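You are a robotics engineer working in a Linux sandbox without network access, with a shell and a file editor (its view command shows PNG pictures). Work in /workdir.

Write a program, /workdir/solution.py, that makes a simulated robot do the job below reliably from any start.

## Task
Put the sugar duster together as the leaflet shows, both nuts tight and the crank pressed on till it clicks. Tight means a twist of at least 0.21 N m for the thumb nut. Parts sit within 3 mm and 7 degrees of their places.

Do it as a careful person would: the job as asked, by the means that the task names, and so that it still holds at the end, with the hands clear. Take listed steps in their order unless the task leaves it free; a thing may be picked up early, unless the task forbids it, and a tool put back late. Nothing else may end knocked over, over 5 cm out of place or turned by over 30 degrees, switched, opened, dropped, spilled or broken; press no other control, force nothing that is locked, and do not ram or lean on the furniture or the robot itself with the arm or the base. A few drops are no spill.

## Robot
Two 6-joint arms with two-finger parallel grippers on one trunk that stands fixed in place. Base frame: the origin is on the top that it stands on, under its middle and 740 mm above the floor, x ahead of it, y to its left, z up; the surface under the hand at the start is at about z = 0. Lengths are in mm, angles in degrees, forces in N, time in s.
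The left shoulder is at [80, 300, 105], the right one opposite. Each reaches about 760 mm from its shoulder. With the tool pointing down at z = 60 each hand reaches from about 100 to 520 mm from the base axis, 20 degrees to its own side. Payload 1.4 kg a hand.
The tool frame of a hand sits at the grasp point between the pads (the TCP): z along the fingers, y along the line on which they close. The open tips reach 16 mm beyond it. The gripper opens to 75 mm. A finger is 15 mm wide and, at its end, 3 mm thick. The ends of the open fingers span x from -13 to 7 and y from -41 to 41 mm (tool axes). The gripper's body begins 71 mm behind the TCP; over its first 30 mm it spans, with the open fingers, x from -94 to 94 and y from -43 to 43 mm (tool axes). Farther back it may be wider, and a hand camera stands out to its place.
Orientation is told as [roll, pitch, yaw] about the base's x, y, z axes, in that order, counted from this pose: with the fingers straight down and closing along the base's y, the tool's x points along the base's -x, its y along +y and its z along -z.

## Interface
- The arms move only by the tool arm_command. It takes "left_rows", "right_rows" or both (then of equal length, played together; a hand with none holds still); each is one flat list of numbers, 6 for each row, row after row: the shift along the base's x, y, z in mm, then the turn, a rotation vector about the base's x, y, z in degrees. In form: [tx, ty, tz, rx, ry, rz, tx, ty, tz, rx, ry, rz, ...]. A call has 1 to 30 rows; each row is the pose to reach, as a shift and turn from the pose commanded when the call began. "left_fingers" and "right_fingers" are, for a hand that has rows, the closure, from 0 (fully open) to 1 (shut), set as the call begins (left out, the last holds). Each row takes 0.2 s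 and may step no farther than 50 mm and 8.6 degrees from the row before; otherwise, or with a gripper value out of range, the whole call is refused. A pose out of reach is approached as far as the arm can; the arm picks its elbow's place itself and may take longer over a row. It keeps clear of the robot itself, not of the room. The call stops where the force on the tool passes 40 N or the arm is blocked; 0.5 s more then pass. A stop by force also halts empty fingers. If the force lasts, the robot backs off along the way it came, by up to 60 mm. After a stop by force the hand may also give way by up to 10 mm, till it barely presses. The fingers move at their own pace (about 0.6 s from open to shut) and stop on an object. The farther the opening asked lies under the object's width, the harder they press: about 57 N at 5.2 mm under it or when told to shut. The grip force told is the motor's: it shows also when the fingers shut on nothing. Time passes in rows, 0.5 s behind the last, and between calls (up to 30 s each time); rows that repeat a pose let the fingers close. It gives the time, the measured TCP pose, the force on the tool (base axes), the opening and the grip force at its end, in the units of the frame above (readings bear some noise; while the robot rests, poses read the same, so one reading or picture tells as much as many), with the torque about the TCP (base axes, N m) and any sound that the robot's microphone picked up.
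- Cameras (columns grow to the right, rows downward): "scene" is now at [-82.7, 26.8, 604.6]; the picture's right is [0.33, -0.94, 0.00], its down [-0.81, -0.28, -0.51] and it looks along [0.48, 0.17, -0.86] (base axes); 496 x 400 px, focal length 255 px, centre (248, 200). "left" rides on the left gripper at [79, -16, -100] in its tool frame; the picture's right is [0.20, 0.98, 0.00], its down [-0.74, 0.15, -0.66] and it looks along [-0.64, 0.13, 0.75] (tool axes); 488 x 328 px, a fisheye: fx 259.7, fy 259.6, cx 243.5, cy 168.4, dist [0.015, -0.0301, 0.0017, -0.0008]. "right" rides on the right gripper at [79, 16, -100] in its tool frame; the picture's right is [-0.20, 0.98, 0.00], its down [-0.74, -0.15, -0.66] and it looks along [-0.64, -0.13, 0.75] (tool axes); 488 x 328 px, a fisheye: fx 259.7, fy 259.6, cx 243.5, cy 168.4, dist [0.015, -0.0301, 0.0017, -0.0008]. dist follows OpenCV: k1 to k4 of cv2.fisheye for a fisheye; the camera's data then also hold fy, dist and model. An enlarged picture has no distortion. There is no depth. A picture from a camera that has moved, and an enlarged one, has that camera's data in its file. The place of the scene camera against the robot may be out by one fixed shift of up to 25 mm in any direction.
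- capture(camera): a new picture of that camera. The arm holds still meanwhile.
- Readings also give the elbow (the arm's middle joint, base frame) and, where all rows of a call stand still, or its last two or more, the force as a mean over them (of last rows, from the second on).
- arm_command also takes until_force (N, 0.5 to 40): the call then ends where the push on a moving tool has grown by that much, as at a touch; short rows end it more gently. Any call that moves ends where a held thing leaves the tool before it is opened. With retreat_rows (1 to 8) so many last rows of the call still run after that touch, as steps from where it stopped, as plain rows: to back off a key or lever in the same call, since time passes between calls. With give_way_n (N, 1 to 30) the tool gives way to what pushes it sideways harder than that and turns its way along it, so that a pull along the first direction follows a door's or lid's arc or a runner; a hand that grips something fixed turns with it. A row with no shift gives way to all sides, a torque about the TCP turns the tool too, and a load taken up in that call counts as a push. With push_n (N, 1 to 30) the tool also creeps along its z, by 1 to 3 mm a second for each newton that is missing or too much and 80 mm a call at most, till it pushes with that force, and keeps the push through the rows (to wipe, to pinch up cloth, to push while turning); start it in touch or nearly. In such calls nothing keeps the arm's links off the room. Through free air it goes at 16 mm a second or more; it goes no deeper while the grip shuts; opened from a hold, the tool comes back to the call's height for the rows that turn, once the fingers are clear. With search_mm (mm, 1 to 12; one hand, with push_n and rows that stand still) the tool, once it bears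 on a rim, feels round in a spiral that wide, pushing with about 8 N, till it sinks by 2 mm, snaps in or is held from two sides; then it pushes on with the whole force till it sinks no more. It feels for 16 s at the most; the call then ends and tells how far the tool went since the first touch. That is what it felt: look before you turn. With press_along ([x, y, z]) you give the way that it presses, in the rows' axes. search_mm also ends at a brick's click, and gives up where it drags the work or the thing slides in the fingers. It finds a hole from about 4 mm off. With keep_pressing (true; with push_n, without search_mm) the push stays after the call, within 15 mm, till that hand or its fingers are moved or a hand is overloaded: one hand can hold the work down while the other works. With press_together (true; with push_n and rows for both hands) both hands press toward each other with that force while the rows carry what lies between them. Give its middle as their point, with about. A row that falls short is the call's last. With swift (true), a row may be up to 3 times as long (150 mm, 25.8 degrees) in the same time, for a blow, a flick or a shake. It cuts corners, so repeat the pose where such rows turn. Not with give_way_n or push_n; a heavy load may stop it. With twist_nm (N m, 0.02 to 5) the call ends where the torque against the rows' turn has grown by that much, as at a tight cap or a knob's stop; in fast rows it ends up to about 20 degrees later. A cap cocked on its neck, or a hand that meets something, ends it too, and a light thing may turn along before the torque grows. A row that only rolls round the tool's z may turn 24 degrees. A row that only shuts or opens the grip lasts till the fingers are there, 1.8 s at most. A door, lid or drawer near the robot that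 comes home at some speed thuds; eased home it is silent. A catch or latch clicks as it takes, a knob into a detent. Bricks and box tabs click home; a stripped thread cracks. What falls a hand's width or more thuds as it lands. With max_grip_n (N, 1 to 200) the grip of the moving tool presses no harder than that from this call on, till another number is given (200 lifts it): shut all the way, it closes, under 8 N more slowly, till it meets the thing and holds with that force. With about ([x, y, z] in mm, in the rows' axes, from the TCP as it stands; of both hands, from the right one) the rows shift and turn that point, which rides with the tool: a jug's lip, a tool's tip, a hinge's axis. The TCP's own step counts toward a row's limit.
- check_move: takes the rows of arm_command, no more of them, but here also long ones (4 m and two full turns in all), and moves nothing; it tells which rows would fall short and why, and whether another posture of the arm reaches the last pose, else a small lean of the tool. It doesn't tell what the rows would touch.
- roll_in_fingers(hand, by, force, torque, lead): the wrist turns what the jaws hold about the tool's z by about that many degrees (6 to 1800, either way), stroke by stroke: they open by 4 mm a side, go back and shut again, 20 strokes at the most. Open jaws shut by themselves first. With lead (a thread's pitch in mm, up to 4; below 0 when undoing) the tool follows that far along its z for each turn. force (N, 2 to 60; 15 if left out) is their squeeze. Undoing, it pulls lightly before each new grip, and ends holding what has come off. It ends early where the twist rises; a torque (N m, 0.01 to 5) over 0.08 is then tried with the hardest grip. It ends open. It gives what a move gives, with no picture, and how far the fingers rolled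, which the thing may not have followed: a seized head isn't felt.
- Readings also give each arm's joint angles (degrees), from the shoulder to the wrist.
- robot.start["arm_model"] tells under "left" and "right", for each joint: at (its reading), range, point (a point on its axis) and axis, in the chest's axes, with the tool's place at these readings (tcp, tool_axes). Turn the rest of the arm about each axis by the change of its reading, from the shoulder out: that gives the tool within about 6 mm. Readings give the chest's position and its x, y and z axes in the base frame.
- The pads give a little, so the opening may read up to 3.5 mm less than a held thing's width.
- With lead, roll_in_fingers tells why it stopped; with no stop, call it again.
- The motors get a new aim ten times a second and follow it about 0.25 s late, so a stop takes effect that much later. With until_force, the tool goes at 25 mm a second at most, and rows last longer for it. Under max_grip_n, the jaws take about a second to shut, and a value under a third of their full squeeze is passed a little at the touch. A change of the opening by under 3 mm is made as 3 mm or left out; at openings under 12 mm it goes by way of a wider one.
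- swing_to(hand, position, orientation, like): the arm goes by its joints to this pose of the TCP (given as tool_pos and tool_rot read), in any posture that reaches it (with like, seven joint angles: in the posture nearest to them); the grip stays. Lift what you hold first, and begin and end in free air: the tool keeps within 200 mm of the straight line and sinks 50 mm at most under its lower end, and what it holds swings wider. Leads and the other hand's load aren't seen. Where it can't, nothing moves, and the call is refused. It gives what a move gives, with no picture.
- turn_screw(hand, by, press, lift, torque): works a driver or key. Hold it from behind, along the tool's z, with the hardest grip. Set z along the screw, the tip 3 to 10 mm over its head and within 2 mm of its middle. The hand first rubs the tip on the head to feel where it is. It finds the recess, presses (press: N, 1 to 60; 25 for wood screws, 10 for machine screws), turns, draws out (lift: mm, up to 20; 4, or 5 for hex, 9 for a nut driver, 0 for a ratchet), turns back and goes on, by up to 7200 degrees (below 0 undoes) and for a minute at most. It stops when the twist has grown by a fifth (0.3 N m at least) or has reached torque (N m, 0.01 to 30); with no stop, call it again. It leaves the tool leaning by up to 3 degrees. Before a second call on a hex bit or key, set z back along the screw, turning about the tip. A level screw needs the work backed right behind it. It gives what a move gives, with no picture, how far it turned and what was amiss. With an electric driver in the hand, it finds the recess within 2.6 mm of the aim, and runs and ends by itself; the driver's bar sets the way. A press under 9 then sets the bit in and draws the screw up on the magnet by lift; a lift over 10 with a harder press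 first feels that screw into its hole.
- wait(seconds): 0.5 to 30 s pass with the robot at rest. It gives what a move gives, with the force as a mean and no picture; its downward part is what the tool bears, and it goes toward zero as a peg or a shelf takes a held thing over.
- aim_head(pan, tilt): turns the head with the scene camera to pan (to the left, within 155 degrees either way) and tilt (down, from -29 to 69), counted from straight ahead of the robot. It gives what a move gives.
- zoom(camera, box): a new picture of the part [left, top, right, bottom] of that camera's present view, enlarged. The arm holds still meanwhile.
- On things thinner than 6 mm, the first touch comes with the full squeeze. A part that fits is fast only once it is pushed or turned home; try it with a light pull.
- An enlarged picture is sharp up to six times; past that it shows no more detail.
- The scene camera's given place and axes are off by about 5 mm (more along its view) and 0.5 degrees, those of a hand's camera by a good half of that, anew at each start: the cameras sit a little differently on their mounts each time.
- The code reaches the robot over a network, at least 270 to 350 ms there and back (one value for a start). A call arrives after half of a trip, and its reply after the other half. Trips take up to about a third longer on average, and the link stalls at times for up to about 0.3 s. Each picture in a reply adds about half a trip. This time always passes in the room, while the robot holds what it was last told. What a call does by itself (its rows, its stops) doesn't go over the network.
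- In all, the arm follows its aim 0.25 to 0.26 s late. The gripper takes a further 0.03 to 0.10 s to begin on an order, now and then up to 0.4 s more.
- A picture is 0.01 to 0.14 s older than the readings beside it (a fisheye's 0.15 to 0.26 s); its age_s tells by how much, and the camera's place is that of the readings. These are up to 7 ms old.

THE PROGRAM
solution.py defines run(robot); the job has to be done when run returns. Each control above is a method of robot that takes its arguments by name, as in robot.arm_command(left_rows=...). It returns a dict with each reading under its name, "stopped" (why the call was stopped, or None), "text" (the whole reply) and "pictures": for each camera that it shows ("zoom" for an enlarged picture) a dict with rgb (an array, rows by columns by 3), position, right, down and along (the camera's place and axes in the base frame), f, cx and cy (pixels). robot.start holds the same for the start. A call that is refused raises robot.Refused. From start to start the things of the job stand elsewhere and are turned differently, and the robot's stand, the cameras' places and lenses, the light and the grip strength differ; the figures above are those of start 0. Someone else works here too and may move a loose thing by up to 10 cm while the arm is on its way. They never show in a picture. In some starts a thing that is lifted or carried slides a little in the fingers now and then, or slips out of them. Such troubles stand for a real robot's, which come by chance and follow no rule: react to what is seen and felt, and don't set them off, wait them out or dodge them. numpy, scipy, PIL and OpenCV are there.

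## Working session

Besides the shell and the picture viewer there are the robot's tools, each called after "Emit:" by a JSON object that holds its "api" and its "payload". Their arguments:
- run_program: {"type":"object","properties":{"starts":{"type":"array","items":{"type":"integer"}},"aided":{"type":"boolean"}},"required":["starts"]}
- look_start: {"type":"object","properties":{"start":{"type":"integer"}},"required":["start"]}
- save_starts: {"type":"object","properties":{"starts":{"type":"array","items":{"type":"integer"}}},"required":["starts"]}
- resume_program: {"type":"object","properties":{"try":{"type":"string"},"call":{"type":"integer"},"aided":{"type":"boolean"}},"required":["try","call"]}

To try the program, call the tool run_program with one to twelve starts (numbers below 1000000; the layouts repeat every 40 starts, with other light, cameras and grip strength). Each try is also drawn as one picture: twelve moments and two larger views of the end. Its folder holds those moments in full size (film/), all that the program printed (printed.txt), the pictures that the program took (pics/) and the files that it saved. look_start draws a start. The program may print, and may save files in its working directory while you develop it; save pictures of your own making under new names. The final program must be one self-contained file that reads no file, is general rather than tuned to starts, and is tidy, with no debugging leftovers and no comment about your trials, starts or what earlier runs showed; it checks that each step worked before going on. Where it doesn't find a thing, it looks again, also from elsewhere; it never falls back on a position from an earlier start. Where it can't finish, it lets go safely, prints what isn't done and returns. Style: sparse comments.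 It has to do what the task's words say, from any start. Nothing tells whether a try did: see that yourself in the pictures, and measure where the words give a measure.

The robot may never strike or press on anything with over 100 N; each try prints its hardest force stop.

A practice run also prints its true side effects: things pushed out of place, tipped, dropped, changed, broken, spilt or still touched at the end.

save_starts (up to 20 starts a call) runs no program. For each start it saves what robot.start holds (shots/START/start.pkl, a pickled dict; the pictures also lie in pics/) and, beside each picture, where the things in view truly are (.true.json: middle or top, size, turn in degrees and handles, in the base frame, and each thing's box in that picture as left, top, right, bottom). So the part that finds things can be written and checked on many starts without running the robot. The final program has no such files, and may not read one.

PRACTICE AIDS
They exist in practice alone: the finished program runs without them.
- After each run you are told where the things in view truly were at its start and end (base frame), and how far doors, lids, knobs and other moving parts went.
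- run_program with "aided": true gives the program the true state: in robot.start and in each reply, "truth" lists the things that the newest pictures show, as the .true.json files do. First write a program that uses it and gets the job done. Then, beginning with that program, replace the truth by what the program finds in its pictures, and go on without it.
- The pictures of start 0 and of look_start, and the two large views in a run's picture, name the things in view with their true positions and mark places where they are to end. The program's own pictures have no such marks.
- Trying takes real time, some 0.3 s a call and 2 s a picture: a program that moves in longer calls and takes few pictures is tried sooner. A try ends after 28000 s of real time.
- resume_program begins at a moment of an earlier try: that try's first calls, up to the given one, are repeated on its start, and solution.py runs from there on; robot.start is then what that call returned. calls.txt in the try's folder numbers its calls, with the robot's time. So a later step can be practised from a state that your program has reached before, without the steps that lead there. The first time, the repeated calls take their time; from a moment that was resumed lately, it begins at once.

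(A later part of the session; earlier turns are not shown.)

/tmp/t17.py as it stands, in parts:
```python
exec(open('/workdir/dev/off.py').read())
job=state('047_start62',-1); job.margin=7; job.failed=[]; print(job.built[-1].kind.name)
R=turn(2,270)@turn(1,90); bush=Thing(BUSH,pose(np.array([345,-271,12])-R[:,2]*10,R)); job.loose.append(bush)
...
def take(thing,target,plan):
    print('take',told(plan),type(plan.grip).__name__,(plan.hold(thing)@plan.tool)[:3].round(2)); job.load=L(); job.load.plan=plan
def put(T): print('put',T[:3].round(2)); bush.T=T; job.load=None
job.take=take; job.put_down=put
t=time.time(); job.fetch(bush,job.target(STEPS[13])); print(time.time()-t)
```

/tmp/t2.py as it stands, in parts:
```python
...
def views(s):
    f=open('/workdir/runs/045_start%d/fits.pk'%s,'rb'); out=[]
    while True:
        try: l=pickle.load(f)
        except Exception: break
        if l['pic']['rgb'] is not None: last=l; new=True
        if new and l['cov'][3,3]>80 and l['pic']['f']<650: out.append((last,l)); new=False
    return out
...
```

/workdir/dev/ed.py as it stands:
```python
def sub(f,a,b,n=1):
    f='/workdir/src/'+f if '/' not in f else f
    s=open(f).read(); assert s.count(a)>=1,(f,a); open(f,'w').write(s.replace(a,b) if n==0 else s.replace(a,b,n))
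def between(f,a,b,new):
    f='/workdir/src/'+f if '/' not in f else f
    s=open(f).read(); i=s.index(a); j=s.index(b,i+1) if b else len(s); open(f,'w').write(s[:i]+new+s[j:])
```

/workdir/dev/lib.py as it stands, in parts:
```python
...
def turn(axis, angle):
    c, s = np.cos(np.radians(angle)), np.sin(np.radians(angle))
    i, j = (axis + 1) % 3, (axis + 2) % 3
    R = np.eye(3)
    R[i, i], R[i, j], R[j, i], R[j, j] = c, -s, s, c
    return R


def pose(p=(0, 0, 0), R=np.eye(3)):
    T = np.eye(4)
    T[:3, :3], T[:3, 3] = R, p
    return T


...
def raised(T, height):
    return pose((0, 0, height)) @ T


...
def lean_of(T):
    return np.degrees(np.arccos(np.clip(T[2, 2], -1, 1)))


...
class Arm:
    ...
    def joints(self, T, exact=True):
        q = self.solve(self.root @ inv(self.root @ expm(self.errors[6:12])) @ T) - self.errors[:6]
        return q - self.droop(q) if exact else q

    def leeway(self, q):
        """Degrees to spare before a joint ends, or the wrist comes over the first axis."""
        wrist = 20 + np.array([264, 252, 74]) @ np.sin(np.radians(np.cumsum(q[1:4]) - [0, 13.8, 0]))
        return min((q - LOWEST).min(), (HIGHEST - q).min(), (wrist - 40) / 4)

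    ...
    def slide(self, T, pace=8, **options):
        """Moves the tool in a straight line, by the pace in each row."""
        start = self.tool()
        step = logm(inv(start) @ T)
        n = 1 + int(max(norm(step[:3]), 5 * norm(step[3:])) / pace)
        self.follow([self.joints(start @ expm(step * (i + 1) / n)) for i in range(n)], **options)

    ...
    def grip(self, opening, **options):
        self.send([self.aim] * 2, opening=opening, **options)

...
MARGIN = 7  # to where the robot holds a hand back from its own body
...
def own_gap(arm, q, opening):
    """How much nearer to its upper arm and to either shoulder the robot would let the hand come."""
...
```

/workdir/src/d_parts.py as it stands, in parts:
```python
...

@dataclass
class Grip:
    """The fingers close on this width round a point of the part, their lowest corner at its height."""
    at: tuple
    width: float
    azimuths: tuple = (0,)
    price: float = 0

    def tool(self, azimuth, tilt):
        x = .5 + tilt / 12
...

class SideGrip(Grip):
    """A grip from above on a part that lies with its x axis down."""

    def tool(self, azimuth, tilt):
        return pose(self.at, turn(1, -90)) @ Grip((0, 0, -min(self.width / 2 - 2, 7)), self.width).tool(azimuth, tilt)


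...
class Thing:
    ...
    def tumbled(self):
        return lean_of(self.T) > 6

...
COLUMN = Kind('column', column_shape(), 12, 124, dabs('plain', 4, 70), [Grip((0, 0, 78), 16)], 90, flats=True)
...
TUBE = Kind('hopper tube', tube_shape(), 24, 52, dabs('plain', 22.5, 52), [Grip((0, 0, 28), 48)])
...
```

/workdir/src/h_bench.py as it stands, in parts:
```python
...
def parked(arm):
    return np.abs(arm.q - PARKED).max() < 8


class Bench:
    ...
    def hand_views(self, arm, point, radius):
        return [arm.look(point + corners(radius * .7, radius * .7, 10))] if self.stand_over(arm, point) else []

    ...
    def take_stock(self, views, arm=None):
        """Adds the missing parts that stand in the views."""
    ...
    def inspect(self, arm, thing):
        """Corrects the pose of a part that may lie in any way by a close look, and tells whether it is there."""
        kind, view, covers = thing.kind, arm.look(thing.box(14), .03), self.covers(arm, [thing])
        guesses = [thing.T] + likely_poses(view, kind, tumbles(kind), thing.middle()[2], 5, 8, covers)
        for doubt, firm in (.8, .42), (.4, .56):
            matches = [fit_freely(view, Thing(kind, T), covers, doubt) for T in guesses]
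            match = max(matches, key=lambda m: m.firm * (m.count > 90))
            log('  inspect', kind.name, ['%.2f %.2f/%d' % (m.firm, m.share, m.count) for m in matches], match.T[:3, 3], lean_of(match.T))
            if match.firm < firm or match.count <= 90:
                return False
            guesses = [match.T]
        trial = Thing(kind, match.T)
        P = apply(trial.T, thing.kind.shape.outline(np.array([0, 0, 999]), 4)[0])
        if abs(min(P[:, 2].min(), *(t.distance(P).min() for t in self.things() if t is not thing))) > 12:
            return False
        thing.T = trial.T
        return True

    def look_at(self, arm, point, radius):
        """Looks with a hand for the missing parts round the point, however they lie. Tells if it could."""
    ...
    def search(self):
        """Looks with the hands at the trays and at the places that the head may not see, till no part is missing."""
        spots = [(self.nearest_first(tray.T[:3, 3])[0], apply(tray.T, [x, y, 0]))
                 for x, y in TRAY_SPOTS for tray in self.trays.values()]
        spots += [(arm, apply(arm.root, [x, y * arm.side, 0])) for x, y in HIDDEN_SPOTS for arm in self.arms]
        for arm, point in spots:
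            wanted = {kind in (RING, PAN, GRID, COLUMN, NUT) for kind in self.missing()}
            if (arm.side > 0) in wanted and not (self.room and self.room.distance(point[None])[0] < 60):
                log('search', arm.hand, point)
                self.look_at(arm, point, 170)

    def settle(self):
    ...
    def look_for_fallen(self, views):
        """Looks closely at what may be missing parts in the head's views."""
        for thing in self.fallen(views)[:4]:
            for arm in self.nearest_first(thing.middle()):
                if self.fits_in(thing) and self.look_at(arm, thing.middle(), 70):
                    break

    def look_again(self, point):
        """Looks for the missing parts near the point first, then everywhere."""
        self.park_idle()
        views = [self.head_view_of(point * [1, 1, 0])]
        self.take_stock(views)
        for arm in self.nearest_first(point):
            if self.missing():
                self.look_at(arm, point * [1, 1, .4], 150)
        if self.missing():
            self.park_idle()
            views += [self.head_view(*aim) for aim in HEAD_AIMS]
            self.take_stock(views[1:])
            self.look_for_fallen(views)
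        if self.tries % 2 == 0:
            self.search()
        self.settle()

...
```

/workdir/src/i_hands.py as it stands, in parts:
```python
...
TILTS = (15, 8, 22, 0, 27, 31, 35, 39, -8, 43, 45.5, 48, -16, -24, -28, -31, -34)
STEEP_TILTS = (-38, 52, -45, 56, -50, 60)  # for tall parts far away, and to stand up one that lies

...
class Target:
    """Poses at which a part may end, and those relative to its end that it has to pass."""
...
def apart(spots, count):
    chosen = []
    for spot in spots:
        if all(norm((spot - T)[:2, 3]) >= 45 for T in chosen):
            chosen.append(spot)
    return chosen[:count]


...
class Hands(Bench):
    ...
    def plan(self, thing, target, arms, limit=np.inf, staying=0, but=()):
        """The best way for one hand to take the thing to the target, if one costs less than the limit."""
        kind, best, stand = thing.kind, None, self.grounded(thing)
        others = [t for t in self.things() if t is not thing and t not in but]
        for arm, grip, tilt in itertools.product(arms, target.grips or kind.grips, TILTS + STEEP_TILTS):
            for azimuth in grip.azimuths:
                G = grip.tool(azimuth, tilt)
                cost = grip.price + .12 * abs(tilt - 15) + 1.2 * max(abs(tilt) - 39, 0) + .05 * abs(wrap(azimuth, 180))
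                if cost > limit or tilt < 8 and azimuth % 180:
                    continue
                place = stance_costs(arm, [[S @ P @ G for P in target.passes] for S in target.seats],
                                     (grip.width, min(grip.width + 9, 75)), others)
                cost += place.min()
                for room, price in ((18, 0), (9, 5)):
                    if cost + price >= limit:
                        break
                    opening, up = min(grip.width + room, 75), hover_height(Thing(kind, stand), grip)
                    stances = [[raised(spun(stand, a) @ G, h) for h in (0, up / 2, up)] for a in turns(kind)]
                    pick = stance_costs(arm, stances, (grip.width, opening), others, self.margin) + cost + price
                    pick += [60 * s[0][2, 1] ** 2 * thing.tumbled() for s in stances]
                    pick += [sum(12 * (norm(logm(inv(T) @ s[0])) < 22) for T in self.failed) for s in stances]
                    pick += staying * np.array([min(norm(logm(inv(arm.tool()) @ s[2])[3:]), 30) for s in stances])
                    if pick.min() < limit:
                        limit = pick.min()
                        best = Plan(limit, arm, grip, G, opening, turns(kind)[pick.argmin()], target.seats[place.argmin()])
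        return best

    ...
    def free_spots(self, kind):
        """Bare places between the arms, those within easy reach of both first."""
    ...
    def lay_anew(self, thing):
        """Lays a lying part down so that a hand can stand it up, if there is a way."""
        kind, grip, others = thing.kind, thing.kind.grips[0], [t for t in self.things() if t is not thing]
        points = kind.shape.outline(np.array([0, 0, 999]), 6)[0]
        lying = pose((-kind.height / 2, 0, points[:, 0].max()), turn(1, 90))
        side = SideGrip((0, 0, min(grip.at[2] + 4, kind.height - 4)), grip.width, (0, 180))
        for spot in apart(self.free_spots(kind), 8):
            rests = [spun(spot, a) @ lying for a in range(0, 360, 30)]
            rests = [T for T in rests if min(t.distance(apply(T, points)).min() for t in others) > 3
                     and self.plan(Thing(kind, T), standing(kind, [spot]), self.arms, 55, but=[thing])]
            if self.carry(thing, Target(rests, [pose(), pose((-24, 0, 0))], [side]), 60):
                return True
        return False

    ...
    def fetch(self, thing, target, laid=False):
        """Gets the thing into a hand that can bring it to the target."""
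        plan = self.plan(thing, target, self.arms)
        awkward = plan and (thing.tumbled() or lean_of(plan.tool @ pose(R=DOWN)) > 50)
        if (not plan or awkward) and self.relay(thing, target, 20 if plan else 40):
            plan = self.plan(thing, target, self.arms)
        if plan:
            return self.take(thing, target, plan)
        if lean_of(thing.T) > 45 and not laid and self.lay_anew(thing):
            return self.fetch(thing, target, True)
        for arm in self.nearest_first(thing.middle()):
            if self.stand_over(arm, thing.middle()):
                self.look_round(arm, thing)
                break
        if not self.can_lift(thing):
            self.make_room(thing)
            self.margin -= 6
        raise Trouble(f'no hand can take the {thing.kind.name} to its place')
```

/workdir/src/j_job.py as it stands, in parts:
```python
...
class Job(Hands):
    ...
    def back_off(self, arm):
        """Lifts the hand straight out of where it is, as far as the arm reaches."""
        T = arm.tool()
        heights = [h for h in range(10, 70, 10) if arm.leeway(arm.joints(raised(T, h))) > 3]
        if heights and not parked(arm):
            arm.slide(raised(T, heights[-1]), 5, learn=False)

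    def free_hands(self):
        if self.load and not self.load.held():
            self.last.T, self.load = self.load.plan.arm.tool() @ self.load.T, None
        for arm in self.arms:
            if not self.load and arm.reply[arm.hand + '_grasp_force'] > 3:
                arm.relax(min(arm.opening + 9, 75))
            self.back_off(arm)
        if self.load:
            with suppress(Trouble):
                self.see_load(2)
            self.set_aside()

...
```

```bash
cd /workdir; grep -v "nudge" runs/048_start22/log.txt | cut -c1-170 | sed -n '/CHECKPOINT/,$p' | head -60; echo ======; grep -v "nudge" runs/048_start4/log.txt | cut -c1-260 | sed -n '/CHECKPOINT/,$p' | head -40; echo =====;  grep -v "nudge" runs/048_start42/log.txt | cut -c1-170 | sed -n '15,$p' | head -50
```

```text
CHECKPOINT survey 194.6
carry bush [125.    31.34  12.  ] 90.0
  spot bush 0.86/165 [-0.2  -1.15 -0.4   0.12 -0.03  0.  ]
  tray 1.00/101 [-0.01  2.34 -0.04  0.    0.    0.24]
bush right cost 8.6 tilt 105 42 246.8
  spot bush 0.94/416 [-0.17  0.43 -0.42  0.01  0.01 -0.  ]
  at grip [ 0.04 -0.12 -0.39  0.35 -0.65  0.01]
  opening 22.8 24
  load 0.93/310 [-0.5  -0.37  0.33 -0.05 -0.19  0.  ]
  load 0.94/337 [ 0.01 -0.01 -0.01  0.04  0.07  0.  ]
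  put down [ 0.82  0.33  0.73  0.01 -0.05 -0.02]
   TRUTH shaft bush ((134.0, 41.0, 11.0), 90) 151.0
  spot bush 0.93/380 [ 0.06  0.46 -0.21 -0.01 -0.07  0.  ]
carry bush [170.  20.   0.] 0.0
  spot bush 0.75/168 [-0.39  0.64 -2.12  0.25  0.   -0.  ]
  spot sieve cup 0.99/72 [-2.34 -0.32  0.5   0.07  0.02 -0.  ]
bush left cost 24.8 tilt 48 42 310.5
  spot bush 0.93/414 [-0.35 -0.76 -0.22  0.06 -0.05  0.  ]
  at grip [ 2.66 -1.28 -5.3  -0.49 -0.57  0.2 ]
   TEXT stopped in row 1 (left hand): the force on the tool passed its limit at 40 N (the readings are from after the stop); the commanded pose is now the measured one
TROUBLE the left arm stopped: stopped in row 1 (left hand): the force on the tool passed its limit at 40 N (the readings are from after the stop); the commanded pose is n
anchor False [ 0.04  0.13 -0.87 -0.68  0.29 -0.6 ] 340.6
   TRUTH shaft bush ((134.0, 40.0, 11.0), 90) 150.0
follow base 0.94/283 [-0.25 -0.1   0.03 -0.01 -0.01  0.19]
carry bush [170.  20.   0.] 0.0
  spot bush 0.75/169 [ 0.39 -0.09  0.02  0.   -0.02 -0.  ]
  spot sieve cup 0.00/91 [-0.  0.  0. -0. -0. -0.]
bush left cost 36.5 tilt 48 42 363.6
  spot bush 0.92/415 [-1.08 -1.52 -0.31 -0.08  0.13 -0.  ]
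  at grip [ 2.93 -1.88 -6.53 -0.16 -1.22  0.16]
  opening 21.6 24
  load 0.91/305 [-1.74  3.59 -1.78  1.26  3.86 -0.  ]
  load 0.96/338 [ 0.08 -0.06 -0.01 -0.1  -0.06  0.  ]
  put down [-1.32  5.26 -2.56  1.25  0.66  0.03]
   TRUTH shaft bush ((178.0, 19.0, 10.0), 0) 87.0
  spot bush 0.91/358 [ 5.44 -0.74  3.13 -0.31 -0.1   0.  ]
  spot bush 0.94/146 [-1.1   0.45 -1.45  0.02  0.03  0.  ]
  spot sieve cup 0.10/150 [-0.79 -1.78  0.93  0.01  0.    0.  ]
  tray 0.95/102 [-4.24 -4.38  0.05  0.    0.   -0.15]
bush left cost 2.8 tilt 35 42 404.5
  spot bush 0.97/386 [-0.   -0.78  0.1   0.12  0.04 -0.  ]
  at grip [ 0.05 -0.23  0.23 -0.34 -0.62  2.19]
  opening 22.8 24
  load 0.86/291 [-0.19 -0.25  0.33  0.27 -0.06 -0.  ]
FETCHED 419.7
  load 0.88/321 [ 0.11 -0.04 -0.07 -0.04 -0.03  0.  ]
  put down [-1.1   3.19 -0.08  0.74  0.36 -0.23]
   TRUTH shaft bush ((179.0, 16.0, 10.0), 0) 103.0
  spot bush 0.93/345 [ 3.21 -0.91  0.32 -0.1  -0.03  0.  ]
======
CHECKPOINT survey 142.4
  spot hopper tube 0.82/271 [-1.07 -2.36  0.48 -0.01 -0.2  -0.  ]
hopper tube right cost 1.7 tilt 8 66 165.2
  spot hopper tube 0.90/504 [ 0.41  0.5   0.05  0.03 -0.27 -0.  ]
  at grip [ 0.2   0.15  0.34  0.11  0.05 -1.59]
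  opening 46.5 48
  load 0.88/408 [-0.03 -0.8   0.48 -0.07 -0.09  0.  ]
release lean 61.99979631937829
RELEASED 204.8
   TEXT right hand out of reach, approached as far as the arm can: row 1 (row 1: the arm would meet the robot's body; short by 16.0 mm and 2.0 degrees)
TROUBLE the right arm stopped: out of reach 207.7
   TEXT right hand out of reach, approached as far as the arm can: row 1 (row 1: the arm would meet the robot's body; short by 13.0 mm and 2.0 degrees)
TROUBLE the right arm stopped: out of reach 208.7
=====
shift [-7.92 -7.17  0.  ] [ 0.    0.   -9.89]
search left [145. 390.   0.]
found bearing ring [127.55 389.32   2.48] 0.77/64
  fallen? column [ 84.18 347.8   14.66] 15.068502295828807 0.65/121 False
  fallen? column [ 84.69 342.63  39.07] 67.90338578774177 0.62/104 False
  fallen? column [ 84.66 330.17  40.28] 23.784662480033848 0.59/169 False
  fallen? column [ 84.14 334.13  14.92] 67.99278913843253 0.60/105 False
  fallen? column [ 84.79 359.99  40.59] 26.93512313320459 0.58/149 True
  fallen? column [ 84.22 347.58  15.67] 24.727774335718614 0.57/143 False
  inspect column ['0.54 0.58/262', '0.63 0.66/284'] [ 86.26 323.5  -19.01] 21.787210947284308
  inspect column ['0.63 0.66/284'] [ 86.26 323.6  -18.79] 21.786024875538196
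  inspect column ['0.51 0.55/191', '0.61 0.65/280', '0.52 0.54/289', '0.30 0.44/154', '0.54 0.57/272', '0.51 0.54/273'] [103.14 380.25 -23.52] 0.498060036719331
  inspect column ['0.49 0.55/210'] [103.14 380.36 -23.57] 0.535322239265131
  inspect column ['0.45 0.52/200', '0.59 0.60/244', '0.56 0.58/243', '0.51 0.58/120', '0.36 0.46/138'] [103.64 380.73 -43.56] 0.5823849039565379
  inspect column ['0.59 0.60/244'] [103.65 380.53 -43.36] 0.4528848442723361
search left [100. 590.   0.]
  fallen? column [201.03 579.39  44.42] 26.014579392724375 0.65/144 True
  fallen? column [155.67 862.2   13.19] 90.50793211578237 0.58/60 True
  fallen? column [200.41 819.16  39.43] 91.49916161277957 0.58/62 True
  fallen? column [149.5  877.74  14.91] 80.19826358560726 0.55/47 True
  fallen? column [209.57 856.87  15.68] 91.70317510164287 0.53/62 True
  fallen? column [-76.46 717.16  37.95] 47.16097805733762 0.46/103 True
  inspect column ['0.48 0.52/526', '0.45 0.50/528'] [221.25 597.91 -18.17] 25.297617453391172
  inspect column ['0.48 0.52/526'] [221.54 598.24 -19.05] 25.34105417752195
  inspect column ['0.54 0.61/366', '0.43 0.48/225', '0.37 0.42/422', '0.46 0.50/341'] [153.51 800.88   7.53] 84.93269539272428
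  inspect column ['0.55 0.63/368'] [153.56 801.3    7.09] 84.49485741377063
  inspect column ['0.03 0.16/340', '0.03 0.12/112', '0.00 0.06/141', '0.00 0.11/245', '0.00 0.10/168', '0.01 0.14/108'] [203.1  755.13  38.84] 88.96000606242197
search left [210. 290.   0.]
  fallen? column [429.   340.18  14.48] 90.88861282183589 0.58/59 True
  fallen? column [383.44 340.16  14.62] 79.15735762323925 0.55/92 True
  fallen? column [451.98 340.03  14.03] 68.3378088432784 0.55/92 True
  fallen? column [401.91 340.06  14.6 ] 79.79177315175154 0.51/89 True
  fallen? column [392.26 337.14  38.61] 90.03507445693674 0.46/65 True
  inspect column ['0.49 0.53/353'] [364.98 351.54  22.72] 94.07232068849063
  inspect column ['0.49 0.54/353'] [365.13 351.52  23.05] 94.3365670596454
  inspect column ['0.55 0.59/341', '0.33 0.44/228'] [325.97 355.63   1.45] 80.5036896040844
  inspect column ['0.38 0.44/245'] [326.13 355.59   1.68] 80.82979248517168
  inspect column ['0.50 0.56/513'] [503.73 346.62 -25.4 ] 55.22147052376058
  inspect column ['0.66 0.76/385'] [502.21 346.98 -27.6 ] 52.895180645184425
search left [360. 560.   0.]
  fallen? column [510.14 516.08  12.92] 92.07187541948059 0.64/119 True
  fallen? column [485.41 518.26  37.83] 90.12223529976282 0.63/131 True
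  fallen? column [502.83 496.04  12.08] 50.627954013204686 0.62/139 True
  fallen? column [481.86 475.2   38.64] 51.432730445762566 0.60/152 True
  fallen? column [485.77 500.7   35.09] 66.47774608375478 0.60/145 True
  fallen? column [475.46 502.47  37.79] 48.75557544315337 0.58/145 True
  inspect column ['0.59 0.63/274', '0.70 0.70/207', '0.18 0.29/301'] [583.92 467.7  -28.95] 48.16682823994842
  inspect column ['0.70 0.71/207'] [583.91 467.73 -28.94] 48.16934113620706
  inspect column ['0.61 0.66/275', '0.73 0.74/289', '0.52 0.55/230', '0.55 0.56/230'] [554.03 464.53  -4.02] 47.976000231898034
  inspect column ['0.77 0.78/284'] [554.84 464.57  -3.38] 48.11073053543357
```

```bash
cd /workdir; grep -h "^found\|TROUBLE" runs/048_start42/log.txt | tail -4; grep -h "at grip\|put down\|cost" runs/048_start{62,102}/log.txt | cut -c1-80; grep -h -B1 "^found.*lean" runs/045_*/log.txt runs/048_*/log.txt | cut -c1-150 | grep -v "^--"
```

```text
found paddle [429.65 -44.37   2.5 ] 0.72/80
found wire grid [456.38 550.48   2.46] 0.61/319
found bearing ring [127.55 389.32   2.48] 0.77/64
found column [554.84 464.57  -3.38] lean 48.11073053543357
bush right cost 10.1 tilt 105 42 231.1
  at grip [-0.56 -0.25 -0.38 -0.12 -0.43 -0.19]
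  put down [-0.35 -0.61  0.47  0.06  0.17 -0.23]
bush left cost 26.8 tilt 48 42 292.9
  at grip [ 1.08  0.24 -5.13 -0.09 -0.09  0.09]
  put down [-3.34  4.69 -1.61  1.12  0.41 -0.28]
bush left cost 2.9 tilt 35 42 338.2
  at grip [ 0.09  0.17  0.92 -0.58 -0.46 -0.18]
  put down [-1.37  2.49 -0.04  0.5   0.15  0.15]
bush right cost 8.3 tilt 105 42 239.5
  at grip [-0.52 -0.06  0.24 -0.13 -0.81 -0.09]
  put down [ 1.54  1.14  0.21 -0.    0.01 -0.26]
bush left cost 26.9 tilt 48 42 296.8
  at grip [ 0.88 -1.09 -3.98 -0.06 -0.31  0.03]
  put down [-1.53  5.01 -1.49  1.19  0.36 -0.07]
bush left cost 2.9 tilt 35 42 338.0
  at grip [ 0.39 -0.61 -0.02 -0.73 -0.21  0.07]
  put down [-1.1   2.15 -0.34  0.52  0.3   0.  ]
  inspect column 0.91/340 [ 0.18  0.02  0.06  0.01 -0.06 -0.01]
found column [100.93 -33.56  10.34] lean 91.0737627392949
  inspect column 0.89/227 [-2.03 -0.07  1.7  -0.09  2.46  0.07]
found column [162.28 -42.99  10.94] lean 91.29398016493485
  inspect paddle 0.90/316 [ 0.04 -0.02  0.01  0.01  0.01  0.  ]
found paddle [129.47  90.48  18.58] lean 99.55663813840894
  inspect sieve cup 0.90/402 [ 0.05 -0.    0.03 -0.   -0.02  0.  ]
found sieve cup [134.14   4.54  19.39] lean 82.3381821203898
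  inspect column 0.86/272 [-0.12  0.01 -0.01  0.01  0.05  0.02]
found column [145.76 -73.96  21.5 ] lean 98.73610243998826
  inspect hopper tube 0.73/395 [ 0.51 -0.15 -0.   -0.   -0.   -0.  ]
found hopper tube [251.89 -20.59   2.79] lean 48.850071159631774
  inspect hopper tube 0.69/443 [-0.22 -0.01 -0.   -0.   -0.    0.  ]
found hopper tube [284.7   14.8   37.56] lean 99.79689532352262
  inspect hopper tube 0.71/465 [ 0.55  0.78 -0.    0.01 -0.01  0.  ]
found hopper tube [411.56 136.72  46.64] lean 77.05620255306984
  inspect sieve cup 0.96/448 [ 0.  0. -0. -0. -0.  0.]
found sieve cup [ 191.75 -117.48   20.  ] lean 81.90293561793621
  inspect bush ['0.86 0.90/284'] [ 337.93 -262.38   12.04] 89.92826554137271
found bush [ 337.93 -262.38   12.04] lean 89.92826554137271
  inspect bush ['0.76 0.86/291'] [ 338.11 -265.4    10.58] 90.23599319960013
found bush [ 338.11 -265.4    10.58] lean 90.23599319960013
  inspect paddle ['0.88 0.88/278'] [158.83  16.6   15.74] 100.09879481087619
found paddle [158.83  16.6   15.74] lean 100.09879481087619
  inspect column ['0.77 0.78/284'] [554.84 464.57  -3.38] 48.11073053543357
found column [554.84 464.57  -3.38] lean 48.11073053543357
  inspect bush ['0.86 0.90/283'] [ 338.53 -265.46   11.45] 89.87042928520675
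found bush [ 338.53 -265.46   11.45] lean 89.87042928520675
  inspect bush ['0.71 0.79/296'] [149.74  21.14  12.18] 89.95143704527001
found bush [149.74  21.14  12.18] lean 89.95143704527001
```

```bash
cd /workdir; cat > /tmp/e6.py <<'EOF'
exec(open('/workdir/dev/ed.py').read())
sub('h_bench.py',"                self.look_at(arm, point, 170)\n","                self.take_stock(self.hand_views(arm, point, 170), arm)\n")
sub('h_bench.py',"        for doubt, firm in (.8, .42), (.4, .56):","        for doubt, firm in (.8, .45), (.4, .8 if kind in (COLUMN, TUBE) else .6):")
sub('h_bench.py',"""            self.take_stock(views[1:])
            self.look_for_fallen(views)
        if self.tries % 2 == 0:
            self.search()
""","""            self.take_stock(views[1:])
        if self.tries % 2 == 0:
            self.search()
        self.look_for_fallen(views)
""")
between('j_job.py',"        heights = [h for h in range(10, 70, 10) if","    def free_hands","""        least = min(own_gap(arm, arm.q, arm.opening) - 1, MARGIN)
        heights = [h for h in range(10, 70, 10) for q in [arm.joints(raised(T, h))]
                   if arm.leeway(q) > 3 and own_gap(arm, q, arm.opening) > least]
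        if heights and not parked(arm) and 'reach' not in arm.stop:
            arm.slide(raised(T, heights[-1]), 5, learn=False)

""")
sub('d_parts.py','''class SideGrip(Grip):
    """A grip from above on a part that lies with its x axis down."""

    def tool(self, azimuth, tilt):
        return pose(self.at, turn(1, -90)) @ Grip((0, 0, -min(self.width / 2 - 2, 7)), self.width).tool(azimuth, tilt)
''','''@dataclass
class SideGrip(Grip):
    """A grip from above on a part that lies with this side down."""
    side: float = 0

    def tool(self, azimuth, tilt):
        across = Grip((0, 0, -min(self.width / 2 - 2, 7)), self.width)
        return pose(self.at, turn(2, self.side) @ turn(1, -90)) @ across.tool(azimuth, tilt)
''')
between('i_hands.py',"        lying = pose((-kind.height / 2, 0, points","        for spot in apart(self.free_spots(kind), 8):","""        side = 0 if kind.flats else kind.symmetry / 2
        R = turn(1, lean_of(thing.T) if lean_of(thing.T) > 75 else 90) @ turn(2, -side)
        lying = pose((-kind.height / 2, 0, -(points @ R[2]).min()), R)
        grips = [SideGrip((0, 0, min(grip.at[2] + 4, kind.height - 4)), grip.width, (0, 180), side=side)]
""")
sub('i_hands.py',"Target(rests, [pose(), pose((-24, 0, 0))], [side]), 60)","Target(rests, [pose(), pose(24 * R[2])], grips), 60)")
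sub('i_hands.py',"self.arms, 55, but=[thing])]","self.arms, 65, but=[thing])]")
sub('i_hands.py',"if cost > limit or tilt < 8 and azimuth % 180:","if cost > limit or tilt < 8 and azimuth % 180 and not thing.tumbled():")
sub('i_hands.py',"STEEP_TILTS = (-38, 52, -45, 56, -50, 60)","STEEP_TILTS = (-38, 52, -45, 56, -50, 60, -56)")
sub('i_hands.py',"if lean_of(thing.T) > 45 and not laid and","if lean_of(thing.T) > 45 and thing.kind.symmetry < 180 and not laid and")
EOF
python3 /tmp/e6.py && ./build.sh dev/drv.py dev/e8.py; sed -e "s/state('047_start62',-1)/state('047_start62',int(sys.argv[1]))/" -e "s/^R=turn(2,270).*/kind=globals()[sys.argv[2]]; R=turn(2,float(sys.argv[3]))@turn(1,float(sys.argv[4]))@turn(2,30*(kind is PADDLE)); P=kind.shape.outline(np.array([0,0,999]),3)[0]; bush=Thing(kind,pose([200,-60,-(P@R[2]).min()],R)); job.loose=[t for t in job.loose if t.kind is not kind]+[bush]/" -e "s/STEPS\[13\]/[s for s in STEPS if s.kind is kind][0]/" -e "s/(plan.hold(thing)@plan.tool)\[:3\].round(2)/(plan.hold(thing)@plan.tool)[:3,2].round(2)/" -e "s/T\[:3\].round(2)/T[:3,3].round(),round(lean_of(T))/" /tmp/t17.py > /tmp/t18.py; (timeout 200 python3 /tmp/t18.py -3 PADDLE 100 100 2>&1 | tail -8 > /tmp/o1 &) ; timeout 200 python3 /tmp/t18.py -5 TUBE 200 90 2>&1 | tail -8; sleep 20; cat /tmp/o1
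```

```text
carry paddle [308.54 -62.25  22.1 ] 100.0
take r t75 o17 c14.0 SideGrip [-0.02  0.09 -1.  ]
put [309. -62.  22.] 100
carry paddle [130.   0.   0.] 0.0
take r t-56 o26 c39.2 Grip [ 0.6  -0.35 -0.72]
put [130.   0.   0.] 0
take l t39 o26 c3.9 Grip [ 0.31 -0.55 -0.78]
192.77260303497314
```

```bash
cd /workdir && cat dev/strip.py && cat build.sh && wc -l src/*.py && (timeout 250 python3 dev/mock.py 040_start11 2>&1 | tail -20)
```

```text
# builds the self-contained solution.py from src, without the log lines
import ast,glob,sys
src=''.join(open(f).read() for f in sorted(glob.glob('/workdir/src/[a-z]_*.py')))
lines=src.split('\n'); drop=set()
for node in ast.walk(ast.parse(src)):
    for name in ('body','orelse','finalbody'):
        body=getattr(node,name,None)
        if isinstance(body,list):
            logs=[s for s in body if isinstance(s,ast.Expr) and isinstance(s.value,ast.Call) and getattr(s.value.func,'id','')=='log']
            if logs and len(logs)==len(body): print('EMPTY BLOCK at',logs[0].lineno, lines[logs[0].lineno-1])
            for s in logs: drop|=set(range(s.lineno-1,s.end_lineno))
out='\n'.join(l for i,l in enumerate(lines) if i not in drop).rstrip('\n')+'\n'
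assert 'log(' not in out.replace('np.log(','')
compile(out,'solution.py','exec')
open(sys.argv[1] if len(sys.argv)>1 else '/workdir/solution.py','w').write(out); print(len(out.split('\n')),'lines')
#!/bin/bash
# usage: build.sh [dev files to append]
cd /workdir; cat src/[a-z]_*.py > dev/lib.py; cat dev/lib.py "$@" > solution.py; python3 -m py_compile solution.py
    86 src/a_math.py
   126 src/b_shape.py
   164 src/c_vision.py
   197 src/d_parts.py
   250 src/e_arm.py
   108 src/e_find.py
    57 src/f_calib.py
   116 src/g_plan.py
   335 src/h_bench.py
   307 src/i_hands.py
   508 src/j_job.py
  2254 total
DONE uncover
Traceback (most recent call last):
  File "/workdir/dev/mock.py", line 31, in <module>
    job.assemble(); job.see_stuck(job.arms[0],job.built[-1],STEPS[-1]); job.leave(); print('sends',N[0])
    ~~~~~~~~~~~~^^
  File "lib", line 2229, in assemble
  File "lib", line 2160, in fit
  File "lib", line 2213, in attempt
  File "lib", line 2145, in place
  File "lib", line 1729, in fetch
  File "lib", line 1530, in plan
AttributeError: 'Job' object has no attribute 'margin'
```

```bash
cd /workdir && cat dev/mock.py; grep -n "margin\|MARGIN" src/*.py
```

```text
# dry run of the job on a friction-only mock: catches crashes
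exec(open('/workdir/dev/off.py').read())
job=state(sys.argv[1],1); rng=np.random.default_rng(0); VERB=len(sys.argv)>2
def log(*a):
    if VERB or a[0] in('DONE','TROUBLE') or 'cost' in str(a): print(*a)
class Rb:
    class Refused(Exception): pass
    def __getattr__(s,n): return lambda **k: None
job.robot=Rb(); N=[0]
def send(self,aims,opening=None,**o):
    N[0]+=1
    for a in aims:
        mid=self.aim_for(self.q)-self.sag-self.q; band=self.aim_for(self.q,1)-self.aim_for(self.q); d=a-mid-self.q
        self.q=self.q+np.where(np.abs(d)>band*1.1,d-np.sign(d)*band+rng.normal(0,[.1,.18,.27,.25,.15,.14]),0)
    self.motors=self.q; self.aim=aims[-1]; self.reply=dict(self.reply,text='snap',time_s=self.reply['time_s']+.2*len(aims)+.9); self.torque=np.array([0,0,rng.uniform(0,.45)])
    if 'twist_nm' in o and rng.random()<.3: self.stop='torque'; raise Trouble('torque')
    if opening is not None: self.opening=opening or WIDTH[0]-1.5
Arm.send=send; WIDTH=[28]; Arm.look=lambda *a,**k: 1; Arm.anchor=lambda s: None
_ci=Job.close_in
def ci(s,t,p): WIDTH[0]=p.grip.width; _ci(s,t,p)
Job.close_in=ci
class Fit:
    def __init__(s,v,g,T,cov,covers=()): s.T=T
    def best(s,*a): return Match(s.T,.9,100)
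Job.follow_base=lambda s: False; Job.uncover=lambda s: None
_t=Job.tighten
def tg(s,n): z=n.T[2,3]; _t(s,n); n.T[2,3]=z-6
Job.tighten=tg
job.clicked=False; job.done=0
for a in job.arms: a.sag=np.zeros(6); a.robot=job.robot
job.assemble(); job.see_stuck(job.arms[0],job.built[-1],STEPS[-1]); job.leave(); print('sends',N[0])
src/g_plan.py:19:MARGIN = 7  # to where the robot holds a hand back from its own body
src/g_plan.py:69:def stance_costs(arm, stances, openings, things, margin=MARGIN):
src/g_plan.py:75:    able = np.flatnonzero(own > margin)
src/i_hands.py:71:        self.margin = MARGIN
src/i_hands.py:91:                    pick = stance_costs(arm, stances, (grip.width, opening), others, self.margin) + cost + price
src/i_hands.py:304:            self.margin -= 6
src/j_job.py:429:        least = min(own_gap(arm, arm.q, arm.opening) - 1, MARGIN)
src/j_job.py:485:            self.trying, self.failed, self.margin = None, [], MARGIN
```

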